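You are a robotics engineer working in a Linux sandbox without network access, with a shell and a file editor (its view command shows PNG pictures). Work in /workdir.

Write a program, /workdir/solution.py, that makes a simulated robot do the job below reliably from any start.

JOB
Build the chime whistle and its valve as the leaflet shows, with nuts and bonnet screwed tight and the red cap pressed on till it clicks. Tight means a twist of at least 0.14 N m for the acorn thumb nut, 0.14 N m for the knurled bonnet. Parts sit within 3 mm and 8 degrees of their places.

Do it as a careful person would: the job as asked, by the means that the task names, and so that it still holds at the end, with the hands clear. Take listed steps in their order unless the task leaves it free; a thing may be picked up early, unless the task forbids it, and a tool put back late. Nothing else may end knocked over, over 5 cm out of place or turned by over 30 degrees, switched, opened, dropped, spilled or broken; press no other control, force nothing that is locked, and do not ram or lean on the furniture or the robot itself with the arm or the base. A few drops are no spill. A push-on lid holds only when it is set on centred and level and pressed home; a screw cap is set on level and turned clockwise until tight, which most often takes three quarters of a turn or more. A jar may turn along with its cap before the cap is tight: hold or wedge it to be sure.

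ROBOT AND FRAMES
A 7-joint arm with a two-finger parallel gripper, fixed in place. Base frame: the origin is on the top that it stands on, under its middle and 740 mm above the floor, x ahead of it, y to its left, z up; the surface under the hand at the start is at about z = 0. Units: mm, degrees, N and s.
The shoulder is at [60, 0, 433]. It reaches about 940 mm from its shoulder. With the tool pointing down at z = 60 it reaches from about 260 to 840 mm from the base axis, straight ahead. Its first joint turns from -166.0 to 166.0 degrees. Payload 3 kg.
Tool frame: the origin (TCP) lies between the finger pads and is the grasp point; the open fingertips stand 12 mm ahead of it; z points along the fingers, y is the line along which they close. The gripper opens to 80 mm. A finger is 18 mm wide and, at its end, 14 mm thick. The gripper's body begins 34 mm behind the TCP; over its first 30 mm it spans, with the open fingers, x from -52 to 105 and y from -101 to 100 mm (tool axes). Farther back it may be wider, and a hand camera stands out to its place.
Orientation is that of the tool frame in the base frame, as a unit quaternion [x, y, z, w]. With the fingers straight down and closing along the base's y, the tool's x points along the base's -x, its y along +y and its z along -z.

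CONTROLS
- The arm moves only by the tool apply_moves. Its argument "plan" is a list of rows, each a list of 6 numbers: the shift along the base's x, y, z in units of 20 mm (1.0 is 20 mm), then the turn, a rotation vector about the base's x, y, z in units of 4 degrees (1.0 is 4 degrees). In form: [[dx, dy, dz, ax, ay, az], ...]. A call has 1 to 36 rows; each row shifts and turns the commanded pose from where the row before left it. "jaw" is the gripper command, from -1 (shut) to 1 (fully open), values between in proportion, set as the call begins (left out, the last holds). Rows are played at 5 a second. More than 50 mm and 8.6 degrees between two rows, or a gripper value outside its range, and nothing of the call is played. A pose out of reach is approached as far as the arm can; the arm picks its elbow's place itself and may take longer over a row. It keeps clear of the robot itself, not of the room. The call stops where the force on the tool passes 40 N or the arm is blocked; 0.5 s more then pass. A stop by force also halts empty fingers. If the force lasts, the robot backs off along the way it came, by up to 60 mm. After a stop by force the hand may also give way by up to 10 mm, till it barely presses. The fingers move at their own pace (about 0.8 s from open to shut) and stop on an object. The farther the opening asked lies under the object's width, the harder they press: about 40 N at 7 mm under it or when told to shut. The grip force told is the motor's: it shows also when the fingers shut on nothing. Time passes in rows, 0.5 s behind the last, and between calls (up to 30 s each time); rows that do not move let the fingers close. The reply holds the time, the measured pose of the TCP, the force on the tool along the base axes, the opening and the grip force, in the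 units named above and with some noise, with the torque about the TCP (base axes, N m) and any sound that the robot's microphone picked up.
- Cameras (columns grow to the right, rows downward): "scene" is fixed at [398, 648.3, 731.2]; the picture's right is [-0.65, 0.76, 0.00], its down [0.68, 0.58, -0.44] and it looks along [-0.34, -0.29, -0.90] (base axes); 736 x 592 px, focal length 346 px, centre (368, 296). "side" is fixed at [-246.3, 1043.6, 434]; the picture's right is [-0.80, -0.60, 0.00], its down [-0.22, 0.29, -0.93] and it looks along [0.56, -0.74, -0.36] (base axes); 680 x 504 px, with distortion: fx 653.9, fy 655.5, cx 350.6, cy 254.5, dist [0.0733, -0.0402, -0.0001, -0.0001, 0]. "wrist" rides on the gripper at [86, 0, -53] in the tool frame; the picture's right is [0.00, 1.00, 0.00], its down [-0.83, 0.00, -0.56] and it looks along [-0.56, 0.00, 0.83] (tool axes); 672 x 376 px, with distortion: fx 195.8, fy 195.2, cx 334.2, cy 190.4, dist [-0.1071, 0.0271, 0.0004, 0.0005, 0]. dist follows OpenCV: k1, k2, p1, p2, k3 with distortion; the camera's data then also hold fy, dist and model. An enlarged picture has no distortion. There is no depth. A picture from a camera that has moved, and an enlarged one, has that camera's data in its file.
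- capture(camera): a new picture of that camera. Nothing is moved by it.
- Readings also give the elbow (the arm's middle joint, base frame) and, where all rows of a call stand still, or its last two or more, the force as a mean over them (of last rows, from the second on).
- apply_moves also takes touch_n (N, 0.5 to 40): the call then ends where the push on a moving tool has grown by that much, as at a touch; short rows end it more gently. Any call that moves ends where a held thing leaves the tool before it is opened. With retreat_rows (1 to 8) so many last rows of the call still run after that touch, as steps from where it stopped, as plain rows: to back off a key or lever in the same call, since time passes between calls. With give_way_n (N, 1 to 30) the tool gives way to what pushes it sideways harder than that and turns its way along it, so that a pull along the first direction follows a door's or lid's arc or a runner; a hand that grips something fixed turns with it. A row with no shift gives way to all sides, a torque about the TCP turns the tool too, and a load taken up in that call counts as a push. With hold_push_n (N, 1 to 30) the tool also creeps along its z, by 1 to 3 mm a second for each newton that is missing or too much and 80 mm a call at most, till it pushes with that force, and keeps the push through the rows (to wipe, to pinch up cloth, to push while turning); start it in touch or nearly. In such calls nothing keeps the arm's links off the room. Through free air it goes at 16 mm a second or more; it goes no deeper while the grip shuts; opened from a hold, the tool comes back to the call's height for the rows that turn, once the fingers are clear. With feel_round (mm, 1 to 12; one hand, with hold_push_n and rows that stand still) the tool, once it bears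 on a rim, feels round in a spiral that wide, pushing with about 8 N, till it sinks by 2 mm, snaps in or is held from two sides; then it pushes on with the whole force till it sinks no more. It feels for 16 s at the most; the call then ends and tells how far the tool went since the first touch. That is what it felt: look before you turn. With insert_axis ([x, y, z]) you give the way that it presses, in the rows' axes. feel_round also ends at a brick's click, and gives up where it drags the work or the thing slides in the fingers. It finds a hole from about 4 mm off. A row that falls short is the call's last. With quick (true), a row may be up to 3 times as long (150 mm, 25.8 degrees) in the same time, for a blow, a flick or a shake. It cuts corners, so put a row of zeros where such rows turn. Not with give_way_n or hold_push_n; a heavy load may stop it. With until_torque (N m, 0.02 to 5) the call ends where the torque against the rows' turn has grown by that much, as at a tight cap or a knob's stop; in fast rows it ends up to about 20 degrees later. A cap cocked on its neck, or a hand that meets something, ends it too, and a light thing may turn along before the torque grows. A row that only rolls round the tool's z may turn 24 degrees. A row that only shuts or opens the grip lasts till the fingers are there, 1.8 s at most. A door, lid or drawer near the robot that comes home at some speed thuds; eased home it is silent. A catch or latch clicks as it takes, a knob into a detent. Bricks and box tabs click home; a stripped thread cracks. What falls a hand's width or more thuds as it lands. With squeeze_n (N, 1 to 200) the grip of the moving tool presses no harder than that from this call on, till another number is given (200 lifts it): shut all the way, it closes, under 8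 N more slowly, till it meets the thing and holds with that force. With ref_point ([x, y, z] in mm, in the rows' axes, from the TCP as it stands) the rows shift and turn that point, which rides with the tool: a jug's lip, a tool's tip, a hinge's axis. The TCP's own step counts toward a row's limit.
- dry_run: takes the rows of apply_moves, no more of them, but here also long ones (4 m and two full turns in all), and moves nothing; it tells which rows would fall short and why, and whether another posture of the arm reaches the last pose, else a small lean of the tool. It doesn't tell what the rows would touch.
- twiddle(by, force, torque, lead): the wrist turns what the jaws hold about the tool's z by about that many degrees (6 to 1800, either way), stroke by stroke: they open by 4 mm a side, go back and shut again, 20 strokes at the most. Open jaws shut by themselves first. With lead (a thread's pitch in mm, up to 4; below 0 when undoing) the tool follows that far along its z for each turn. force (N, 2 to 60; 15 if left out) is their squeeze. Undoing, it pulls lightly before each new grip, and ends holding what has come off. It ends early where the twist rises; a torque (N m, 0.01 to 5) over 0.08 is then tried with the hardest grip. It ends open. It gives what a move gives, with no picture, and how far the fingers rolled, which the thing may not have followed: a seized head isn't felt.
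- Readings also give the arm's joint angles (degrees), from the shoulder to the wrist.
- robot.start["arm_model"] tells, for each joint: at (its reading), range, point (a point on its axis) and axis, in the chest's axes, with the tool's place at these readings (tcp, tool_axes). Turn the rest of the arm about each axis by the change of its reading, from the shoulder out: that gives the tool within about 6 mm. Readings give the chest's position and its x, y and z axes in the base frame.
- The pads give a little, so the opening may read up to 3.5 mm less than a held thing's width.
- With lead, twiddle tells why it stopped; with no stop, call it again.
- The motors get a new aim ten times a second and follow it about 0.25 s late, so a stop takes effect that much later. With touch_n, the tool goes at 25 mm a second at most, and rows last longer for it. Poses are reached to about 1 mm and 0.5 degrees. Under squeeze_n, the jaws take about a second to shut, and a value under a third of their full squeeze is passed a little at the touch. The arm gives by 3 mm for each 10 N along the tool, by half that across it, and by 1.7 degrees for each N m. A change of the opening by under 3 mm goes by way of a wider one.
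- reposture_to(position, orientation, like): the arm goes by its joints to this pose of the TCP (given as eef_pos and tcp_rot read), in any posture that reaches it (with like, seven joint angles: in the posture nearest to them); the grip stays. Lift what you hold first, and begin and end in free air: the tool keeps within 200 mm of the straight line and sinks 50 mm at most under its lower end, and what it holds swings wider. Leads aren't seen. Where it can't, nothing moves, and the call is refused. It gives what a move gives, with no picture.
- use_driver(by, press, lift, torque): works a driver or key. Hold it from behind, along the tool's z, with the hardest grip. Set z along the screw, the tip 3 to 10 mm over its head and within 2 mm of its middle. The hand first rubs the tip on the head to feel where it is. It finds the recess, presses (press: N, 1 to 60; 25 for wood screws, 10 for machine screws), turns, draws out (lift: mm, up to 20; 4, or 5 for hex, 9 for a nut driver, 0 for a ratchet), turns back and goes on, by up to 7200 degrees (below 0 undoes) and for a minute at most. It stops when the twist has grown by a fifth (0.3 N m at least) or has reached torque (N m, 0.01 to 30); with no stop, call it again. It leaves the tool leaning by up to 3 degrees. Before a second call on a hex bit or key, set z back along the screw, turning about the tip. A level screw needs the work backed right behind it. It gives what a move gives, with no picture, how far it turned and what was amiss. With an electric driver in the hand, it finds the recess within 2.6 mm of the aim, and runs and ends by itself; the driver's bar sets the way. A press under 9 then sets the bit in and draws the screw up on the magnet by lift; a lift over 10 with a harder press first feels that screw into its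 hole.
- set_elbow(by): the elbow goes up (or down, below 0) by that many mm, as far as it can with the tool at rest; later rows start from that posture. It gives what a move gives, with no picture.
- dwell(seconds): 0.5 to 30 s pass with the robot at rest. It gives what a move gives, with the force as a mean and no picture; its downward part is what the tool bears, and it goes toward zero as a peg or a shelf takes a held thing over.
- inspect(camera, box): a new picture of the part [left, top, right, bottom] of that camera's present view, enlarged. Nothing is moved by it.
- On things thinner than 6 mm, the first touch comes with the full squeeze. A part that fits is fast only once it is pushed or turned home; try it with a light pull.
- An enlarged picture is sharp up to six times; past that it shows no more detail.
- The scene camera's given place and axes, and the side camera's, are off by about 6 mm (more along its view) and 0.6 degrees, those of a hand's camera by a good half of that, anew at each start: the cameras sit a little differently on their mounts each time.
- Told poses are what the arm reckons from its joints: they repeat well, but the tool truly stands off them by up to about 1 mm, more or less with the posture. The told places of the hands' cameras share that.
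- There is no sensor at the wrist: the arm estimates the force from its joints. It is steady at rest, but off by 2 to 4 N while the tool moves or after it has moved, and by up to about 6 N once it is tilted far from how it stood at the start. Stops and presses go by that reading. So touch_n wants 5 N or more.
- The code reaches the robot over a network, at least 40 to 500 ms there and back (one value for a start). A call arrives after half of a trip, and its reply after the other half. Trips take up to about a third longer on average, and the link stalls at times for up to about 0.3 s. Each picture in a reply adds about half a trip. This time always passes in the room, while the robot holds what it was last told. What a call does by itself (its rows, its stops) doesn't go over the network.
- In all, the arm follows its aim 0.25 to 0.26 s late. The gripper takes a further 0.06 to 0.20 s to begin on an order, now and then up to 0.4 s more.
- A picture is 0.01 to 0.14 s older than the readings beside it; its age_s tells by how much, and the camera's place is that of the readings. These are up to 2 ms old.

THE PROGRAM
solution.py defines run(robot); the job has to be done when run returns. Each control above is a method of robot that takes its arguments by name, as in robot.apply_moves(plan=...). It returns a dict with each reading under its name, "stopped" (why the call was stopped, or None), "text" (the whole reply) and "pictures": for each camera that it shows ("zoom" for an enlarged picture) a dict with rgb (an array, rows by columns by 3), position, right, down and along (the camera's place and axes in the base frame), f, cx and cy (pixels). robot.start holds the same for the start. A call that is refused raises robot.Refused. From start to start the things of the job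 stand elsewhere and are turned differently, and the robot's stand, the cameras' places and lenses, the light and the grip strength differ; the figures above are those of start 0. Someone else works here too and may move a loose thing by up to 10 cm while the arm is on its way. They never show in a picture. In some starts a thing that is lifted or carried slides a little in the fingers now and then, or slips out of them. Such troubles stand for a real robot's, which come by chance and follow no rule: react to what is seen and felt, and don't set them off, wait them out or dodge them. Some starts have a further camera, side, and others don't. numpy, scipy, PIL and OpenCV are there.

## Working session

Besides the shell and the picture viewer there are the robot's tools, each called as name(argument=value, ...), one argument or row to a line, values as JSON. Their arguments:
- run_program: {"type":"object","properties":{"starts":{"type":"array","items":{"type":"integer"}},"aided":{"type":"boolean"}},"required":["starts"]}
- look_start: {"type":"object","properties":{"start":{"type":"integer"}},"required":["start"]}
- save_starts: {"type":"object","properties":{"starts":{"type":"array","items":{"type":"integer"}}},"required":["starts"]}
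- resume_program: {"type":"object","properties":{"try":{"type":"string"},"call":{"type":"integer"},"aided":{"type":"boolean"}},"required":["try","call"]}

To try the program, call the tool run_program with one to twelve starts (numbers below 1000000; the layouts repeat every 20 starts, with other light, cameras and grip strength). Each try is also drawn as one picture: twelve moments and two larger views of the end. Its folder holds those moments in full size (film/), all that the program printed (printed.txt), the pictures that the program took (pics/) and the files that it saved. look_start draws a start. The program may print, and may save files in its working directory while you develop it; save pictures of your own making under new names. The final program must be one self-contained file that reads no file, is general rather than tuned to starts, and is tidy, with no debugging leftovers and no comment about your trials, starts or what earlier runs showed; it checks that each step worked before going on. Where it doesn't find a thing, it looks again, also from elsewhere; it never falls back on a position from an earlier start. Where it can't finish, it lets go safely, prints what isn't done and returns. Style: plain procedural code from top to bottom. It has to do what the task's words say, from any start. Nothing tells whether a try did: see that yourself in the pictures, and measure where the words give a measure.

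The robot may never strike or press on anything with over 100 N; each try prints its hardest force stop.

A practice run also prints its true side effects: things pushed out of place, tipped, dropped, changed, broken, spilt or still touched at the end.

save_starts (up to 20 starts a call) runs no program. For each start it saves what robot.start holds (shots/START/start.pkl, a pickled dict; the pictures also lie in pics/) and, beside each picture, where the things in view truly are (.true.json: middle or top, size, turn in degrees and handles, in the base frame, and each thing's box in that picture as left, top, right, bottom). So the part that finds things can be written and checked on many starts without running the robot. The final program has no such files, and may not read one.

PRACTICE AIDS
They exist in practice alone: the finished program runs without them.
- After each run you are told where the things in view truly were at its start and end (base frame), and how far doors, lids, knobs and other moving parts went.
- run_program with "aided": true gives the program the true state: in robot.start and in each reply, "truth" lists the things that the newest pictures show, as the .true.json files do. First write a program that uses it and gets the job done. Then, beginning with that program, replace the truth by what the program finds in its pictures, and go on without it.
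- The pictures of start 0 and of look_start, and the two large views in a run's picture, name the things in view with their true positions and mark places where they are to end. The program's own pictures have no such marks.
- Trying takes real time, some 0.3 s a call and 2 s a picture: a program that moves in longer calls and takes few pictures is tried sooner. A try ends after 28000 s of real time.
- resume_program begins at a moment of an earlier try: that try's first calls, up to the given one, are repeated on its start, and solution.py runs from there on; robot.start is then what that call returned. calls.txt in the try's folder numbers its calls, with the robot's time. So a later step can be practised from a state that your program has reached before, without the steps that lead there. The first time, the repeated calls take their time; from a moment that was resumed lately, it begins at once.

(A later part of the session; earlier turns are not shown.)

View /tmp/a.png

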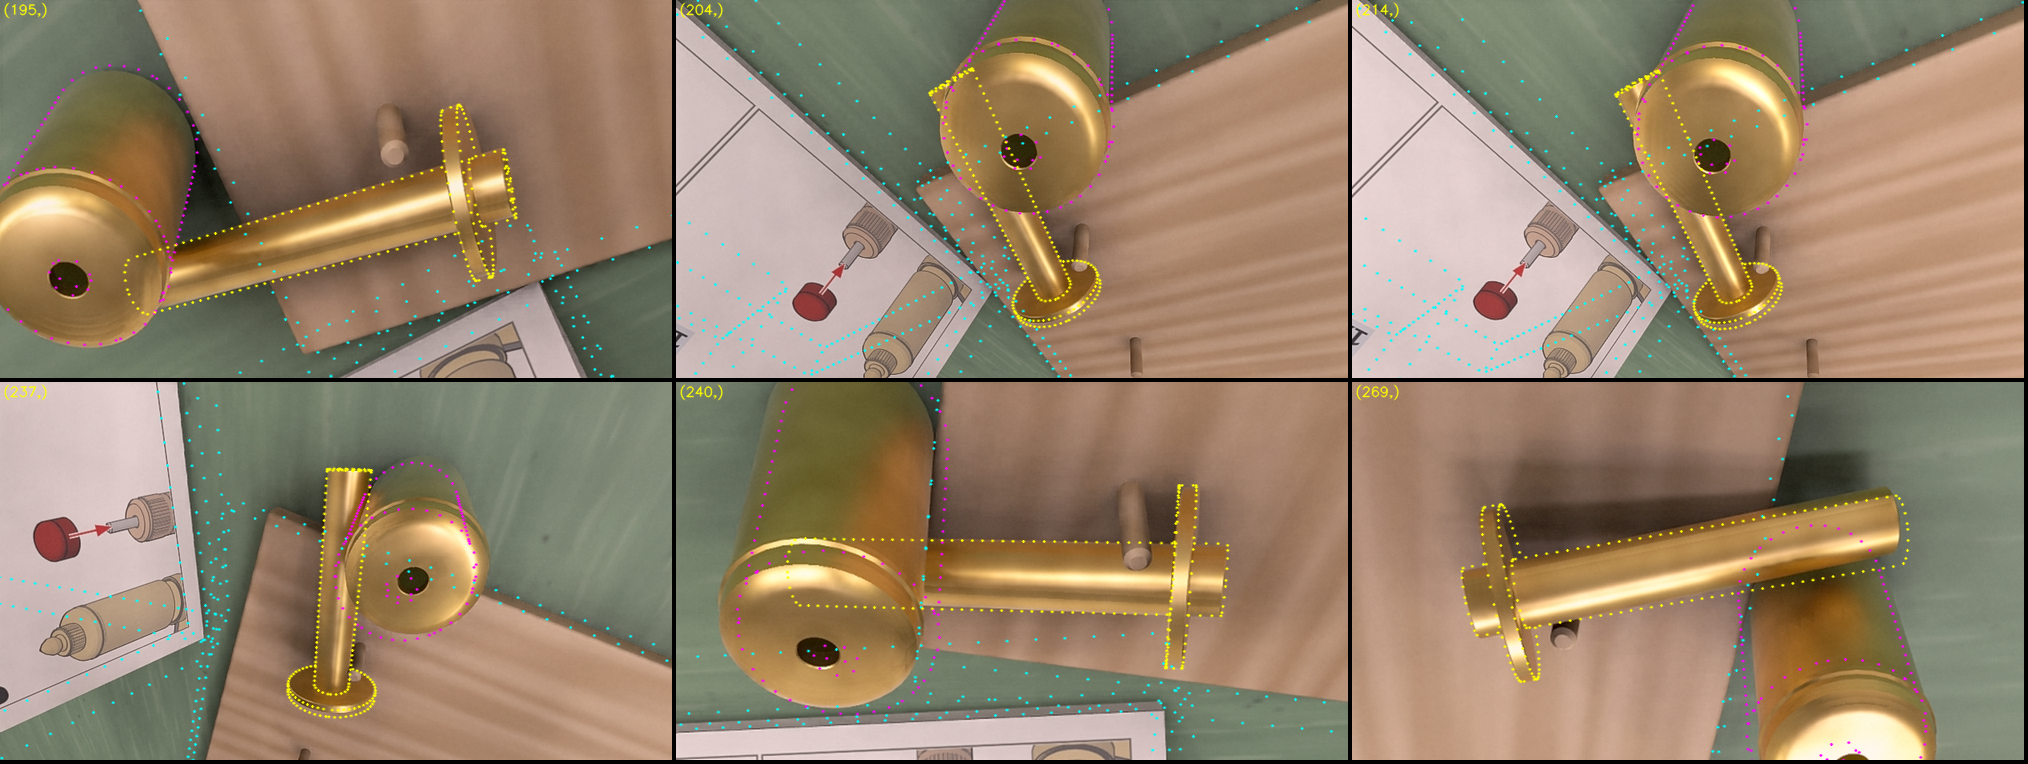

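```bash
cd /workdir; cat src/40_arm.py src/50_motion.py dev/tail.py
```

```text
# ---------------------------------------------------------------- the arm and the room around it

SHOULDER = np.array([60.0, 0.0, 433.0])
LIMITS = np.array([[-161, 161], [-97, 97], [-161, 161], [8, 171.5], [-161, 161], [-30, 177], [-205, 115]], float)
SENSES = np.array([1, 1, 1, -1, 1, -1, 1])
LINKS = np.array([(0, 0, 0), (0, 0, -90), (0, 316, 90), (82.5, 0, 90), (-82.5, 384, -90), (0, 0, 90), (88, 0, 90)])
FLANGE = 207.0
TUCKED = np.array([0, -25, 0, 145, 0, 60, 0.0])
SWIVELS = 90 * np.linspace(-1, 1, 91) * np.abs(np.linspace(-1, 1, 91)) ** 1.2
ARM_BALLS = np.array([(2, 0, 0, -70, 65), (2, 82, 40, 0, 65), (3, 0, 0, 40, 65), (4, 0, 0, -240, 62), (4, 0, 35, -165, 55),
                      (4, 0, 80, -85, 42), (4, 0, 70, 0, 62), (5, 0, 0, 0, 58), (5, 88, 35, 0, 56), (5, 88, -25, 0, 52)])



def forward(joints):
    """Origins and axes of the seven links and of the tool, for rows of joint readings."""
    turns = turn(0, LINKS[:, 2]) @ turn(2, np.asarray(joints, float) * SENSES + [0, 0, 0, 0, 0, 180, 180])
    p, R, points, frames = SHOULDER, np.eye(3), [], []
    for k, (a, d, _) in enumerate(LINKS):
        p, R = p + a * R[..., 0], R @ turns[..., k, :, :]
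        p = p + d * R[..., 2]
        points.append(p)
        frames.append(R)
    return np.stack(points + [p + FLANGE * R[..., 2]], -2), np.stack(frames + [R], -3)


def track(posture, p, R):
    """The postures that the arm passes on a straight move to a tool pose; None if a joint would meet its stop."""
    origins, frames = forward(posture)
    start, start_R = origins[-1], frames[-1]
    low, high = np.minimum(LIMITS[:, 0], posture) - 0.8, np.maximum(LIMITS[:, 1], posture) + 0.8
    twist, postures = spin_of(R @ start_R.T), []
    count = int(max(np.linalg.norm(p - start) / 11, np.linalg.norm(twist) / 4)) + 1
    for share in np.minimum(np.arange(1, count + 2) / count, 1):
        axes = frames[:7, :, 2] * SENSES[:, None]
        jacobian = np.vstack([np.cross(axes, origins[-1] - origins[:7]).T, 300 * axes.T])
        error = np.append(start + share * (p - start) - origins[-1], 300 * np.radians(spin_of(spin(share * twist) @ start_R @ frames[-1].T)))
        change = np.degrees(jacobian.T @ np.linalg.solve(jacobian @ jacobian.T + np.eye(6), error))
        posture = posture + change
        if np.abs(change).max() > 13 or np.any((posture < low) | (posture > high)):
            return None
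        origins, frames = forward(posture)
        postures.append(posture)
    return np.array(postures)


def within_reach(p, R):
    """Whether the arm is long enough for a tool pose."""
    x, y, z = (p - SHOULDER) @ R
    return np.hypot(np.hypot(x, y) - 88, z - FLANGE) < np.hypot(316, 82.5) + np.hypot(384, 82.5) - 0.5


def inverse(p, R):
    """The postures that reach a tool pose, for a range of angles of the last joint."""
    last = (np.append(SWIVELS, SWIVELS + 180) - heading(R.T @ (p - SHOULDER)) + 225) % 360 - 225
    R6 = R @ turn(2, -(last + 180)) @ turn(0, -90)
    wrist = p - FLANGE * R[:, 2] - 88 * R6[..., 0]
    back = np.einsum('nji,nj->ni', R6, SHOULDER - wrist)
    upper, lower = np.hypot(316, 82.5), np.hypot(384, 82.5)
    with np.errstate(invalid='ignore'):
        inner = np.arccos((upper ** 2 + lower ** 2 - (back ** 2).sum(1)) / (2 * upper * lower))
        q4 = inner - np.arctan2(82.5, 316) - np.arctan2(82.5, 384) - np.pi
        across = 82.5 - 82.5 * np.cos(q4) - 316 * np.sin(q4)
        along = -384 + 82.5 * np.sin(q4) - 316 * np.cos(q4)
        spread = np.arccos(along / np.hypot(back[:, 0], back[:, 1]))
    found = []
    for side in (1, -1):
        q6 = np.arctan2(back[:, 0], back[:, 1]) + side * spread
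        R5 = R6 @ turn(2, -np.degrees(q6)) @ turn(0, -90)
        local = np.einsum('nji,nj->ni', R5, SHOULDER - wrist)
        q5 = np.arctan2(-local[:, 1] * np.sign(across), local[:, 0] * np.sign(across))
        R3 = R5 @ turn(2, -np.degrees(q5)) @ turn(0, 90) @ turn(2, -np.degrees(q4)) @ turn(0, -90)
        for flip in (1, -1):
            q1 = np.arctan2(flip * R3[:, 1, 2], flip * R3[:, 0, 2])
            q2 = flip * np.arccos(np.clip(R3[:, 2, 2], -1, 1))
            q3 = np.arctan2(flip * R3[:, 2, 1], -flip * R3[:, 2, 0])
            q = np.degrees(np.stack([q1, q2, q3, -q4, q5, np.pi - q6], 1))
            found.append(np.column_stack([(q + 180) % 360 - 180, last]))
    found = np.vstack(found)
    return found[np.all((found > LIMITS[:, 0]) & (found < LIMITS[:, 1]), 1)]
# ---------------------------------------------------------------- moving and looking

class Trouble(Exception):
    """A step did not go as planned."""


class NoWay(Trouble):
    """No way was found for a move, and nothing has moved."""


SETBACKS = (Trouble, ValueError, cv2.error)  # the latter two where a picture shows nothing that can be fitted


def note(cell, reply):
    cell['p'], cell['R'] = np.array(reply['eef_pos'], float), Rotation.from_quat(reply['tcp_rot']).as_matrix()
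    cell['joints'], cell['opening'] = np.array(reply['joint angles'], float), reply['opening']
    cell['aim'], cell['gripping'] = (cell['p'], cell['R']), reply['grasp_force'] > 5


def send(cell, control, **arguments):
    """Calls a control, takes its readings in, and notices when a held part has gone."""
    try:
        reply = getattr(cell['robot'], control)(**arguments)
    except cell['robot'].Refused as reason:
        raise NoWay(f'{control} was refused ({reason})')
    cell['clicked'] |= any(sound in str(reply.get('heard')) for sound in ('snap', 'click'))
    if 'eef_pos' in reply:
        note(cell, reply)
        hold = cell['held']
        if hold is not None and cell['opening'] < 1.5:
            cell['held'], cell['lost'] = None, (hold['name'], cell['p'])
            raise Trouble(f"the {hold['name']} slipped out of the fingers")
        if hold is not None and not hold.get('unsure') and abs(cell['opening'] - hold['gap']) > 2.5:
            hold['unsure'] = True
            raise Trouble(f"the {hold['name']} has shifted in the fingers")
    return reply


def slide(cell, p, R=None, speed=120.0, rest=1, **options):
    """Moves the tool along a straight line, at about speed mm/s, and lets it come to rest."""
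    start, start_R = cell['aim']
    R = start_R if R is None else R
    shift, twist = p - start, spin_of(R @ start_R.T)
    count = int(np.clip(np.ceil(max(np.linalg.norm(shift) * 5 / speed, np.linalg.norm(twist) / 8)), 1, 36 - rest))
    row = np.concatenate([shift / 20, twist / 4]) / count
    reply = send(cell, 'apply_moves', plan=[row.tolist()] * count + [[0.0] * 6] * rest, **options)
    if not reply['stopped'] and np.linalg.norm(cell['p'] - p) < 5:
        cell['aim'] = p, R
    elif "row's line" in (reply['stopped'] or ''):
        cell['aim'] = start + unit(shift) * np.dot(cell['p'] - start, unit(shift)), R
    return reply


def go(cell, p, R=None, speed=120.0, **options):
    """A straight move through free air that has to arrive."""
    reply = slide(cell, p, R, speed, **options)
    if not reply['stopped'] and 3 < np.linalg.norm(cell['p'] - p) < 8:
        cell['aim'] = cell['p'], cell['aim'][1]
        reply = slide(cell, p, R, speed, **options)
    if reply['stopped'] or np.linalg.norm(cell['p'] - p) > 3:
        raise Trouble(f"a move fell short ({reply['stopped']})")


def set_jaws(cell, opening, **options):
    return slide(cell, *cell['aim'], rest=0, jaw=float(np.clip(opening / 40 - 1, -1, 1)), **options)


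def carried(cell, p, R):
    return np.zeros((0, 3)) if cell['held'] is None else p + surface(cell['held']) @ R.T


def lowest(cell, p, R):
    """The height of the lowest point of the hand and of what it holds."""
    return np.vstack([p + hand_model(80)[1] @ R.T, carried(cell, p, R)])[:, 2].min()


def pose_is_clear(cell, room, p, R, margin):
    load = carried(cell, p, R)[::5]
    if len(load) and min(block_distance(room, load).min(), cdist(load, room[1][::3]).min(initial=99)) < margin:
        return False
    return hand_clearance(room, p, R, cell['opening']) > margin


def sweep_is_clear(cell, room, first, last, floor=100, margin=14):
    """Whether the hand stays above a floor, and all stays clear, as the joints go from one posture to another."""
    postures = np.linspace(first, last, int(np.abs(last - first).max() / min(5, margin / 2)) + 3)
    (origins, frames), gaps = forward(postures), arm_clearance(room, postures)
    return gaps[1:].min() > min(gaps[0], 0) and all(
        lowest(cell, p, R) > floor and pose_is_clear(cell, room, p, R, margin) for p, R in zip(origins[1:, -1], frames[1:, -1]))


def raised(cell, room, p, R, posture, height):
    """A place in the open from which nothing of the hand hangs below height, reached from p on a free line,
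    and the posture there; or None."""
    rise = height - lowest(cell, p, R)
    if rise < 10 and pose_is_clear(cell, room, p, R, 16):
        return p, posture
    inward = heading(SHOULDER - p)
    for slant, side in [(0, 0)] + [(slant, side) for slant in (22, 48) for side in (180, 0, 120, -120, 60, -60)]:
        top = p + max(rise, 40) * pointing(inward + side, slant) / np.cos(np.radians(slant))
        after = posture_after(room, posture, top, R) if pose_is_clear(cell, room, top, R, 16) else None
        if after is not None and after[3] > 28 and all(pose_is_clear(cell, room, q, R, 0) for q in np.linspace(p, top, 6)[1:]):
            return top, after
    return None


def freed(cell, room, p, R, posture, height):
    """As raised, but where no straight line will do, gives no place and a posture to go to by the joints."""
    found = raised(cell, room, p, R, posture, height)
    if found is None and pose_is_clear(cell, room, p, R, 6):
        others = posture + np.random.default_rng(0).normal(size=(2000, 7)) * [22, 14, 22, 12, 25, 18, 25]
        others = others[np.all((others > LIMITS[:, 0]) & (others < LIMITS[:, 1]), 1)]
        places, frames = (column[:, -1] for column in forward(others))
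        up = places[:, 2] + (hand_model(80)[1] @ frames[:, 2].T).min(0) > height + 15
        for k in np.flatnonzero(up)[np.argsort(np.linalg.norm(others[up] - posture, axis=1))[:30]]:
            if (lowest(cell, places[k], frames[k]) > height and pose_is_clear(cell, room, places[k], frames[k], 16)
                    and sweep_is_clear(cell, room, posture, others[k], lowest(cell, p, R) - 3, 6)):
                return None, others[k]
    return found


def swing(cell, posture):
    """Goes to a posture by the joints, in stretches that stay close to the way that was checked."""
    first = cell['joints']
    done, stretch = 0.0, 1 / max(1, np.ceil(np.max(np.abs(posture - first) / [65, 50, 70, 50, 90, 70, 200])))
    while done < 0.999:
        like = first + min(done + stretch, 1) * (posture - first)
        origins, frames = forward(like)
        try:
            reply = send(cell, 'reposture_to', position=origins[-1].tolist(), like=like.tolist(),
                         orientation=Rotation.from_matrix(frames[-1]).as_quat().tolist())
        except NoWay:
            if stretch * np.abs(posture - first).max() > 12:
                stretch /= 2
                continue
            reply = slide(cell, origins[-1], frames[-1], rest=0)
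        if reply['stopped']:
            raise Trouble(f"the arm was stopped ({reply['stopped']})")
        done, cell['aim'] = done + stretch, (origins[-1], frames[-1])


def route(cell, room, p, R, posture):
    """A way by the joints from a place above the hand to one above a pose: both places and the postures on it."""
    for lifted in (raised, freed):
        starts, ends = ([found for height in (110, 180, 250, 330) if (found := lifted(cell, room, *pose, height))]
                        for pose in ((cell['p'], cell['R'], cell['joints']), (p, R, posture)))
        for shares in ((), (0.5,), (0.1, 0.9), (0, 1)):
            for k in range(max(len(starts), len(ends)) if starts and ends else 0):
                (start, first), (end, last) = starts[min(k, len(starts) - 1)], ends[min(k, len(ends) - 1)]
                stops = [first] + [TUCKED + (first + share * (last - first)) * [1, 0, 0, 0, 0, 0, 1] for share in shares] + [last]
                if all(sweep_is_clear(cell, room, a, b) for a, b in zip(stops, stops[1:])):
                    return start, end, stops[start is not None:] + [posture] * (end is None)
    raise NoWay('no free way there')


def travel(cell, p, R, posture, rest=2, opening=None):
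    """Goes up, across above everything, and down to a pose in free air, setting the fingers at the last."""
    room = room_of(cell)
    jaws = {} if opening is None else dict(jaw=opening / 40 - 1)
    if np.trace(R.T @ cell['R']) > 2.9 and np.linalg.norm(p - cell['p']) < 120:
        after = posture_after(room, cell['joints'], p, R)
        if after is not None and np.abs(posture - after).max() < 12 and all(
                pose_is_clear(cell, room, q, R, 8) for q in np.linspace(cell['p'], p, 6)[1:]):
            return go(cell, p, R, speed=160, rest=2, **jaws)
    start, end, stops = route(cell, room, p, R, posture)
    if start is not None and np.linalg.norm(start - cell['p']) > 5:
        slide(cell, start, speed=160, rest=0)
    for stop in stops:
        swing(cell, stop)
    if rest or end is not None and np.linalg.norm(end - p) > 5:
        go(cell, p, R, speed=160, rest=rest, **jaws)


def camera_at(cell, p, R):
    """The wrist camera as it would stand with the tool at a pose."""
    offset, axes = cell['mount']
    return correct(dict(cell['lens'], told_p=p + R @ offset, told_R=axes @ R.T, tool=(p, R, cell['opening'])), cell['error'])


def photograph(cell, box=None):
    if box is None:
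        view = as_view(send(cell, 'capture', camera='wrist')['pictures']['wrist'])
    else:
        view = as_view(send(cell, 'inspect', camera='wrist', box=[int(round(v)) for v in box])['pictures']['zoom'])
    offset, axes = cell['mount']
    R = view['told_R'].T @ axes
    view['tool'] = (view['told_p'] - R @ offset, R, cell['opening'])
    return correct(view, cell['error'])


def look_at(cell, points, pad):
    """An enlarged picture from the wrist of the points and pad mm around them."""
    pixels = project(camera_at(cell, cell['p'], cell['R']), (points[:, None] + pad * np.vstack([np.eye(3), -np.eye(3)])).reshape(-1, 3))
    size = np.array(cell['lens']['rgb'].shape[1::-1])
    low = np.clip(pixels.min(0), 0, size - 40)
    return photograph(cell, [*low, *np.clip(pixels.max(0), low + 40, size)])


# ---- practice tracing
import os, pickle, time, sys, traceback
def pack(r):
    r=dict(r)
    if 'pictures' in r: r['pictures']={k:dict(v,rgb=cv2.imencode('.png',np.asarray(v['rgb']))[1]) for k,v in r['pictures'].items() if k in('wrist','zoom')}
    return r
class Rec:
    def __init__(s,robot,n=0):
        s.robot=robot;s.start=robot.start;s.Refused=robot.Refused;s.n=n;s.t=0;s.f=open('rec.pkl','wb');pickle.dump(('start',{},pack(robot.start)),s.f)
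    def __getattr__(s,control):
        def call(**a):
            try: r=getattr(s.robot,control)(**a)
            except s.Refused as e: pickle.dump((control,a,str(e)),s.f);s.log('REFUSED',control,e);raise
            s.n+=1;s.t=r.get('time',s.t);pickle.dump((control,a,pack(r) if control in('capture','inspect') else {k:v for k,v in r.items() if k!='pictures'}),s.f);s.f.flush()
            b={k:(round(v,2) if k=='jaw' else v if k!='plan' else f'{len(v)}x{(np.sum(v,0)*[20,20,20,4,4,4]).round(1)}') for k,v in a.items() if k not in('orientation','position','like','camera')}
            s.log(s.n,control[:7],*[f'{k}={v}' for k,v in b.items()],'->',*[f'{k[:3]}={r[k]}' for k in('time','eef_pos','force','wrist_torque','opening','joint angles') if k in r])
            rest=r.get('text','').split('chest axes')[-1].split('\n')[1:] if 'eef_pos' in r else []
            if rest: s.log('    TEXT',' | '.join(rest)[:300])
            return r
        return call
    def log(s,*a):
        with open('trace.txt','a') as f: _print(*a,file=f)
    def say(s,*a): print(f'[{s.n} {s.t:.0f}s]',*a);s.log('##',*a)
_run,_carry,_print=run,carry_out,print
def run(robot):
    global carry_out,print
    np.set_printoptions(precision=2,suppress=True,linewidth=200)
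    robot=Rec(robot);robot.say=lambda *a:(_print(f'[{robot.n} {robot.t:.0f}s]',*a),robot.log('##',*a));t0=time.time();n=[0]
    ks=SUBSET.get(int(os.getcwd().split('start')[-1]) if 'start' in os.getcwd() else -1)
    def print(*a):
        if ': done' in a[0]: robot.log('##',*a);n[0]=0;return
        robot.say(*a);n[0]+=1
        if sys.exc_info()[0] and not isinstance(sys.exc_info()[1],Trouble): robot.say(traceback.format_exc())
        if n[0]==MAXTROUBLE: raise Trouble('dev: too many tries')
    def carry_out(cell,step):
        k=[s['title'] for s in STEPS].index(step['title'])
        if ks is not None and k not in ks: return
        if time.time()-t0>BUDGET: raise Trouble('dev: out of time')
        pickle.dump({k:v for k,v in cell.items() if k!='robot'},open(f'state_{k}_{robot.n}.pkl','wb'))
        _carry(cell,step)
    _run(robot)
    robot.say('end, real',round(time.time()-t0),'cpu',round(time.process_time()))
```

```bash
cd /workdir; cat src/70_fit.py src/80_screw.py
```

```text
# ---------------------------------------------------------------- putting a part on

def refit_manifold(cell, view, pose, spans):
    keep = lambda view, points: ~hidden_by_hand(view, cell['held'], points)
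    values, support, _ = fit_manifold(cell, [view], pose, [4, 4, 2, 0.01] + [0.001] * 6, spans, keep)
    return values[:3], support


def track_manifold(cell):
    """Measures the manifold's place anew and tells by how many mm it has moved. If it is not seen from
    here, searches for it from further off, and comes back if it turns out to have stayed where it was."""
    before, entry = manifold_points(cell), (*cell['aim'], cell['joints'])
    pose, support = refit_manifold(cell, look_at(cell, before, 15), cell['manifold'], [3, 2, 1.5, 1, 0.7, 0.5, 0.4])
    for searches in range(4):
        if support > 0.5:
            cell['manifold'] = pose
            moved = np.linalg.norm(manifold_points(cell) - before, axis=1).max()
            if searches and moved <= 5:
                travel(cell, *entry)
            return moved
        rise(cell, 200)
        if stand_over(cell, placed(cell['manifold'], 60 * UP), 400):
            found = find_manifold(cell, [photograph(cell)], near(cell['manifold'], 160), 0.4)
            view = look_at(cell, before, 110)
            starts = [cell['manifold']] + ([] if found is None else [found, found + [0, 0, 180]])
            pose, support = max((refit_manifold(cell, view, start, [10, 8, 6, 4, 3, 2, 1.5, 1, 0.7]) for start in starts), key=lambda fit: fit[1])
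    raise Trouble('the manifold was not found again')


def find_tip(cell, shape, foot, low, high):
    """Where the axis of something upright on the manifold is, going by its edges between two heights."""
    foot = placed(cell['manifold'], foot)
    view = look_at(cell, foot * [1, 1, 0] + np.array([low * UP, high * UP]), shape['radius'] + 8)
    keep = lambda view, points: (points[:, 2] > low) & (points[:, 2] < high + 1) & ~hidden_by_hand(view, cell['held'], points)
    model = part_model(shape, lambda values: (foot + np.append(values, 0), UP), 0.5)
    values, support, _ = fit_edges([view], model, np.zeros(2), [1.5, 1.5], FINE_SPANS, keep)
    return (foot + np.append(values, 0)) * [1, 1, 0], support


def bring(cell, step):
    """Carries the held part to its seat and measures both. Gives the plan, with the seat's place."""
    for _ in range(4):
        plan = plan_placing(cell, room_of(cell), cell['held'], step)
        if plan is None:
            cell['held']['unsure'] = True
            raise Trouble(f"the {step['name']} cannot be put on as it is held")
        cell['tried'].append((plan['home'], plan['R']))
        try:
            travel(cell, plan['high'][0], plan['R'], plan['high'][1])
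        except NoWay:
            continue
        if track_manifold(cell) > 5:
            continue
        go(cell, plan['view'], plan['R'], rest=2)
        if check_hold(cell) > 4:
            continue
        plan['tip'], support = find_tip(cell, *step['onto'], step['over'][2] - step['bare'], step['over'][2])
        if support > 0.3:
            return plan
    raise Trouble(f"the seat of the {step['name']} could not be measured")


def lower_onto(cell, step, plan):
    """Lowers the held part onto its seat; where it lands on the rim, lifts it and feels for the hole."""
    hold = cell['held']
    R = upright_frame(hold, plan['azimuth'])
    first, last = plan['tip'] - R @ hold['foot'], placed(cell['manifold'], step['over']) * [1, 1, 0] - R @ hold['foot']
    last = last if step['name'] in ('plunger', 'bonnet', 'cap') else first
    goal = step['home'] + plan['drop'] - (3 if step['drop'] == 0 and step['name'] != 'plunger' else 0)
    go(cell, first + max(step['over'][2] + 12, (cell['p'] - first)[2]) * UP, R, rest=0)
    for offset in FEELERS @ turn(2, plan['azimuth']).T:
        go(cell, first + offset + (step['entry'] + 4) * UP, R, speed=90, rest=2)
        if offset.any() and check_hold(cell) > 2:
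            break
        reply = slide(cell, first + offset + max(goal, step['entry'] - 7) * UP, speed=25, rest=0, touch_n=step['push']) if last is not first else None
        if not (reply and reply['stopped']):
            slide(cell, last + offset + goal * UP, speed=25, touch_n=step['push'])
        if (cell['p'] - first)[2] < step['inside']:
            return
    raise Trouble(f"the {step['name']} does not go on")


def shows_colour(cell, view, part):
    """Whether a picture has an upright part's colour where its upper end should be."""
    shape = SHAPES[part['name']]
    points = part['foot'] + shape['skin'][shape['skin'][:, 2] > 0.7 * shape['height']] * [0.7, 0.7, 1]
    shares = sample(colours(cell, view)[shape['colour']], project(view, points[~behind_hand(view, points)]))
    return shares.sum() > 0.15 * len(shares)


def seated(cell, step, height):
    """Looks whether a step's part sits on its seat, with its foot at about that height."""
    part = dict(name=step['name'], axis=UP, foot=placed(cell['manifold'], step['over'] * [1, 1, 0] + height * UP))
    others = [(SHAPES[other['name']], placed(cell['manifold'], other['foot'])) for other in cell['built'] if other['step'] != step['title']]
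    others = [(shape, foot) for shape, foot in others + [(FITTINGS[3][0], placed(cell['manifold'], FITTINGS[3][1]))]
              if np.linalg.norm((foot - part['foot'])[:2]) > 5 or foot[2] + shape['height'] < height + SHAPES[part['name']]['height'] - 3]

    def keep(view, points):
        return ~np.any([behind_part(shape, foot, UP, points, view['p']) for shape, foot in others], 0)
    for attempt in range(3):
        if attempt == 0 or stand_over(cell, middle(part), 190):
            view = look_at(cell, surface(part), 12)
            fits = [fit_part([view], dict(part, foot=part['foot'] + up * UP), [0.8, 0.8, 1.5, 1, 1, 0.01], FINE_SPANS, keep=keep) for up in (0, 2.5, -2.5)]
            found, support = max(fits, key=lambda fit: fit[1])
            if support > 0.5 * SHAPES[part['name']]['crisp'] and abs(found['foot'][2] - height) < 4 and shows_colour(cell, view, part):
                return True
    return False


def enter_built(cell, step, height):
    cell['built'] = [part for part in cell['built'] if part['step'] != step['title']]
    cell['built'].append(dict(step=step['title'], name=step['name'], axis=UP, foot=step['over'] * [1, 1, 0] + height * UP))


def put_on(cell, step):
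    """Puts the held part on its seat, lets go and sees that it has stayed there."""
    plan, cell['clicked'] = bring(cell, step), False
    lower_onto(cell, step, plan)
    if 'tight' in step:
        start_thread(cell, step)
    spot = cell['p']
    let_go(cell)
    rise(cell, max(step['over'][2], step['home'] + SHAPES[step['name']]['height']) + 20)
    if not seated(cell, step, step['home']):
        cell['lost'] = step['name'], spot
        raise Trouble(f"the {step['name']} is not on its seat")
    enter_built(cell, step, step['home'])
# ---------------------------------------------------------------- screwing and pressing

def sweep(cell, centre, angle, sink=0.0, rate=24, **options):
    """Turns the hand clockwise about the vertical line through a centre. Tells whether it was stopped."""
    p, R = cell['aim']
    rolling = R[2, 2] < -0.9995 and np.linalg.norm((p - centre)[:2]) < 0.01
    count = int(abs(angle) / min(rate, 24 if rolling else 8) - 0.001) + 1
    places = [swung(p, R, centre, angle * share)[0] - sink * share * UP for share in np.linspace(0, 1, count + 1)]
    rows = [np.append(shift / 20, (R[:, 2] if rolling else -UP) * angle / count / 4).tolist() for shift in np.diff(places, axis=0)]
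    if send(cell, 'apply_moves', plan=[[0.0] * 6] * ('jaw' in options) + rows, **options)['stopped']:
        return True
    cell['aim'] = places[-1], swung(p, R, centre, angle)[1]
    return False


def start_thread(cell, step):
    """Gives the held part its first turn on the thread, pressing lightly."""
    p, R = cell['p'] - 1.2 * UP, upright_frame(cell['held'], heading(np.cross(UP, cell['R'][:, 1])))
    centre = p + R @ cell['held']['foot']
    slide(cell, p, R, rest=0)
    angle = turning_room(room_of(cell), p, R, centre, cell['held']['width'] + 8, cell['joints'], 1)[0]
    if angle > 0:
        sweep(cell, centre, min(angle, 200 if R[2, 2] < -0.95 else 90), rate=8 if R[2, 2] < -0.95 else 4)


def resists(cell, step, plan):
    """Tries a nut or bonnet with short slow turns. Tells whether it stands up to the twist that counts as tight."""
    held = 0
    for _ in range(4):
        held += sweep(cell, plan['centre'], min(25, plan['span']), rate=5, jaw=-1, squeeze_n=SQUEEZE[step['name']], until_torque=TIGHT)
        set_jaws(cell, plan['opening'], squeeze_n=200)
        go(cell, *plan['pose'], rest=0)
        if held == 2:
            return True
    return False


def stroke(cell, step, plan, angle):
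    """Grips a nut or bonnet, turns it by an angle, lets go and turns back. Once it is tight, the fingers slip on it."""
    (p, R), centre, sink = plan['pose'], plan['centre'], PITCH * angle / 360
    stopped = sweep(cell, centre, angle, sink, jaw=-1, squeeze_n=SQUEEZE[step['name']])
    if not -3.5 < cell['opening'] - SHAPES[step['name']]['grips'][0][1] < 2.5:
        cell['lost'] = cell['built'].pop()['name'], centre
        raise Trouble(f"the {step['name']} is not between the fingers")
    if stopped:
        set_jaws(cell, plan['opening'], squeeze_n=200)
        angle, sink = angle / 2 - spin_of(cell['R'] @ swung(p, R, centre, angle / 2)[1].T)[2], 0
        go(cell, *swung(p, R, centre, angle), rest=0)
    if sweep(cell, centre, -angle, -sink, jaw=plan['opening'] / 40 - 1, squeeze_n=200):
        raise Trouble(f"the hand was stopped as it turned round the {step['name']}")
    part = cell['built'][-1]
    part['foot'] = part['foot'] - UP * min(PITCH * angle / 360, part['foot'][2] - step['tight'])


def tighten(cell, step):
    """Screws a started nut or bonnet down, stroke by stroke, until it is tight."""
    plan = plan_strokes(dict(cell, built=cell['built'][:-1]), step)
    if plan is None or plan['span'] < 20:
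        raise Trouble(f"there is no room to turn the {step['name']}")
    p, R = plan['pose']
    cell['tried'].append((p, R))
    travel(cell, p + 50 * UP, R, plan['posture'], opening=plan['opening'] + 6)
    if track_manifold(cell) > 3:
        raise Trouble('the manifold has moved')
    shift = (placed(cell['manifold'], step['over']) - plan['centre']) * [1, 1, 0]
    plan.update(pose=(p + shift, R), centre=plan['centre'] + shift)
    go(cell, p + shift + 28 * UP, R, rest=0, jaw=plan['opening'] / 40 - 1)
    go(cell, p + shift, speed=25, touch_n=10)
    for turns in [(cell['built'][-1]['foot'][2] - step['tight']) / PITCH + 1.7] + [1] * 3:
        count = int(np.ceil(360 * turns / min(plan['span'], 275)))
        for _ in range(count):
            stroke(cell, step, plan, 360 * turns / count)
        if resists(cell, step, plan):
            break
    else:
        raise Trouble(f"the {step['name']} does not get tight")
    rise(cell, 180)
    if not seated(cell, step, step['tight']):
        cell['lost'] = cell['built'].pop()['name'], plan['centre']
        raise Trouble(f"the {step['name']} is not down on its seat")


def press_home(cell, step):
    """Presses the cap down with the shut fingertips until it clicks."""
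    room, ways = room_of(cell), []
    top = placed(cell['manifold'], step['over']) * [1, 1, 0] + (step['home'] + SHAPES['cap']['height'] + 12) * UP
    for R in tool_frame(np.arange(0, 360, 20)):
        found = posture_for(room, top, R, cell['joints'], 0.01, [top + 30 * UP])
        if found and hand_clearance(room_of(dict(cell, built=cell['built'][:-1])), top - 8 * UP, R, 6) > 0:
            ways.append((found[1] + tried_before(cell, top, R), R, found[0]))
    if not ways:
        raise Trouble('there is no room to press the cap')
    _, R, posture = min(ways, key=lambda way: way[0])
    cell['tried'].append((top, R))
    travel(cell, top + 30 * UP, R, posture, opening=0)
    if track_manifold(cell) > 2:
        raise Trouble('the manifold has moved')
    for force in (25, 31):
        if not cell['clicked']:
            go(cell, top + 10 * UP, rest=2)
            slide(cell, top - 16 * UP, speed=10, touch_n=force)
    rise(cell, 170)
    if not seated(cell, step, step['home']):
        cell['lost'] = cell['built'].pop()['name'], top
        raise Trouble('the cap is not on its stem')
    if not cell['clicked']:
        raise Trouble('the cap has not clicked')
```

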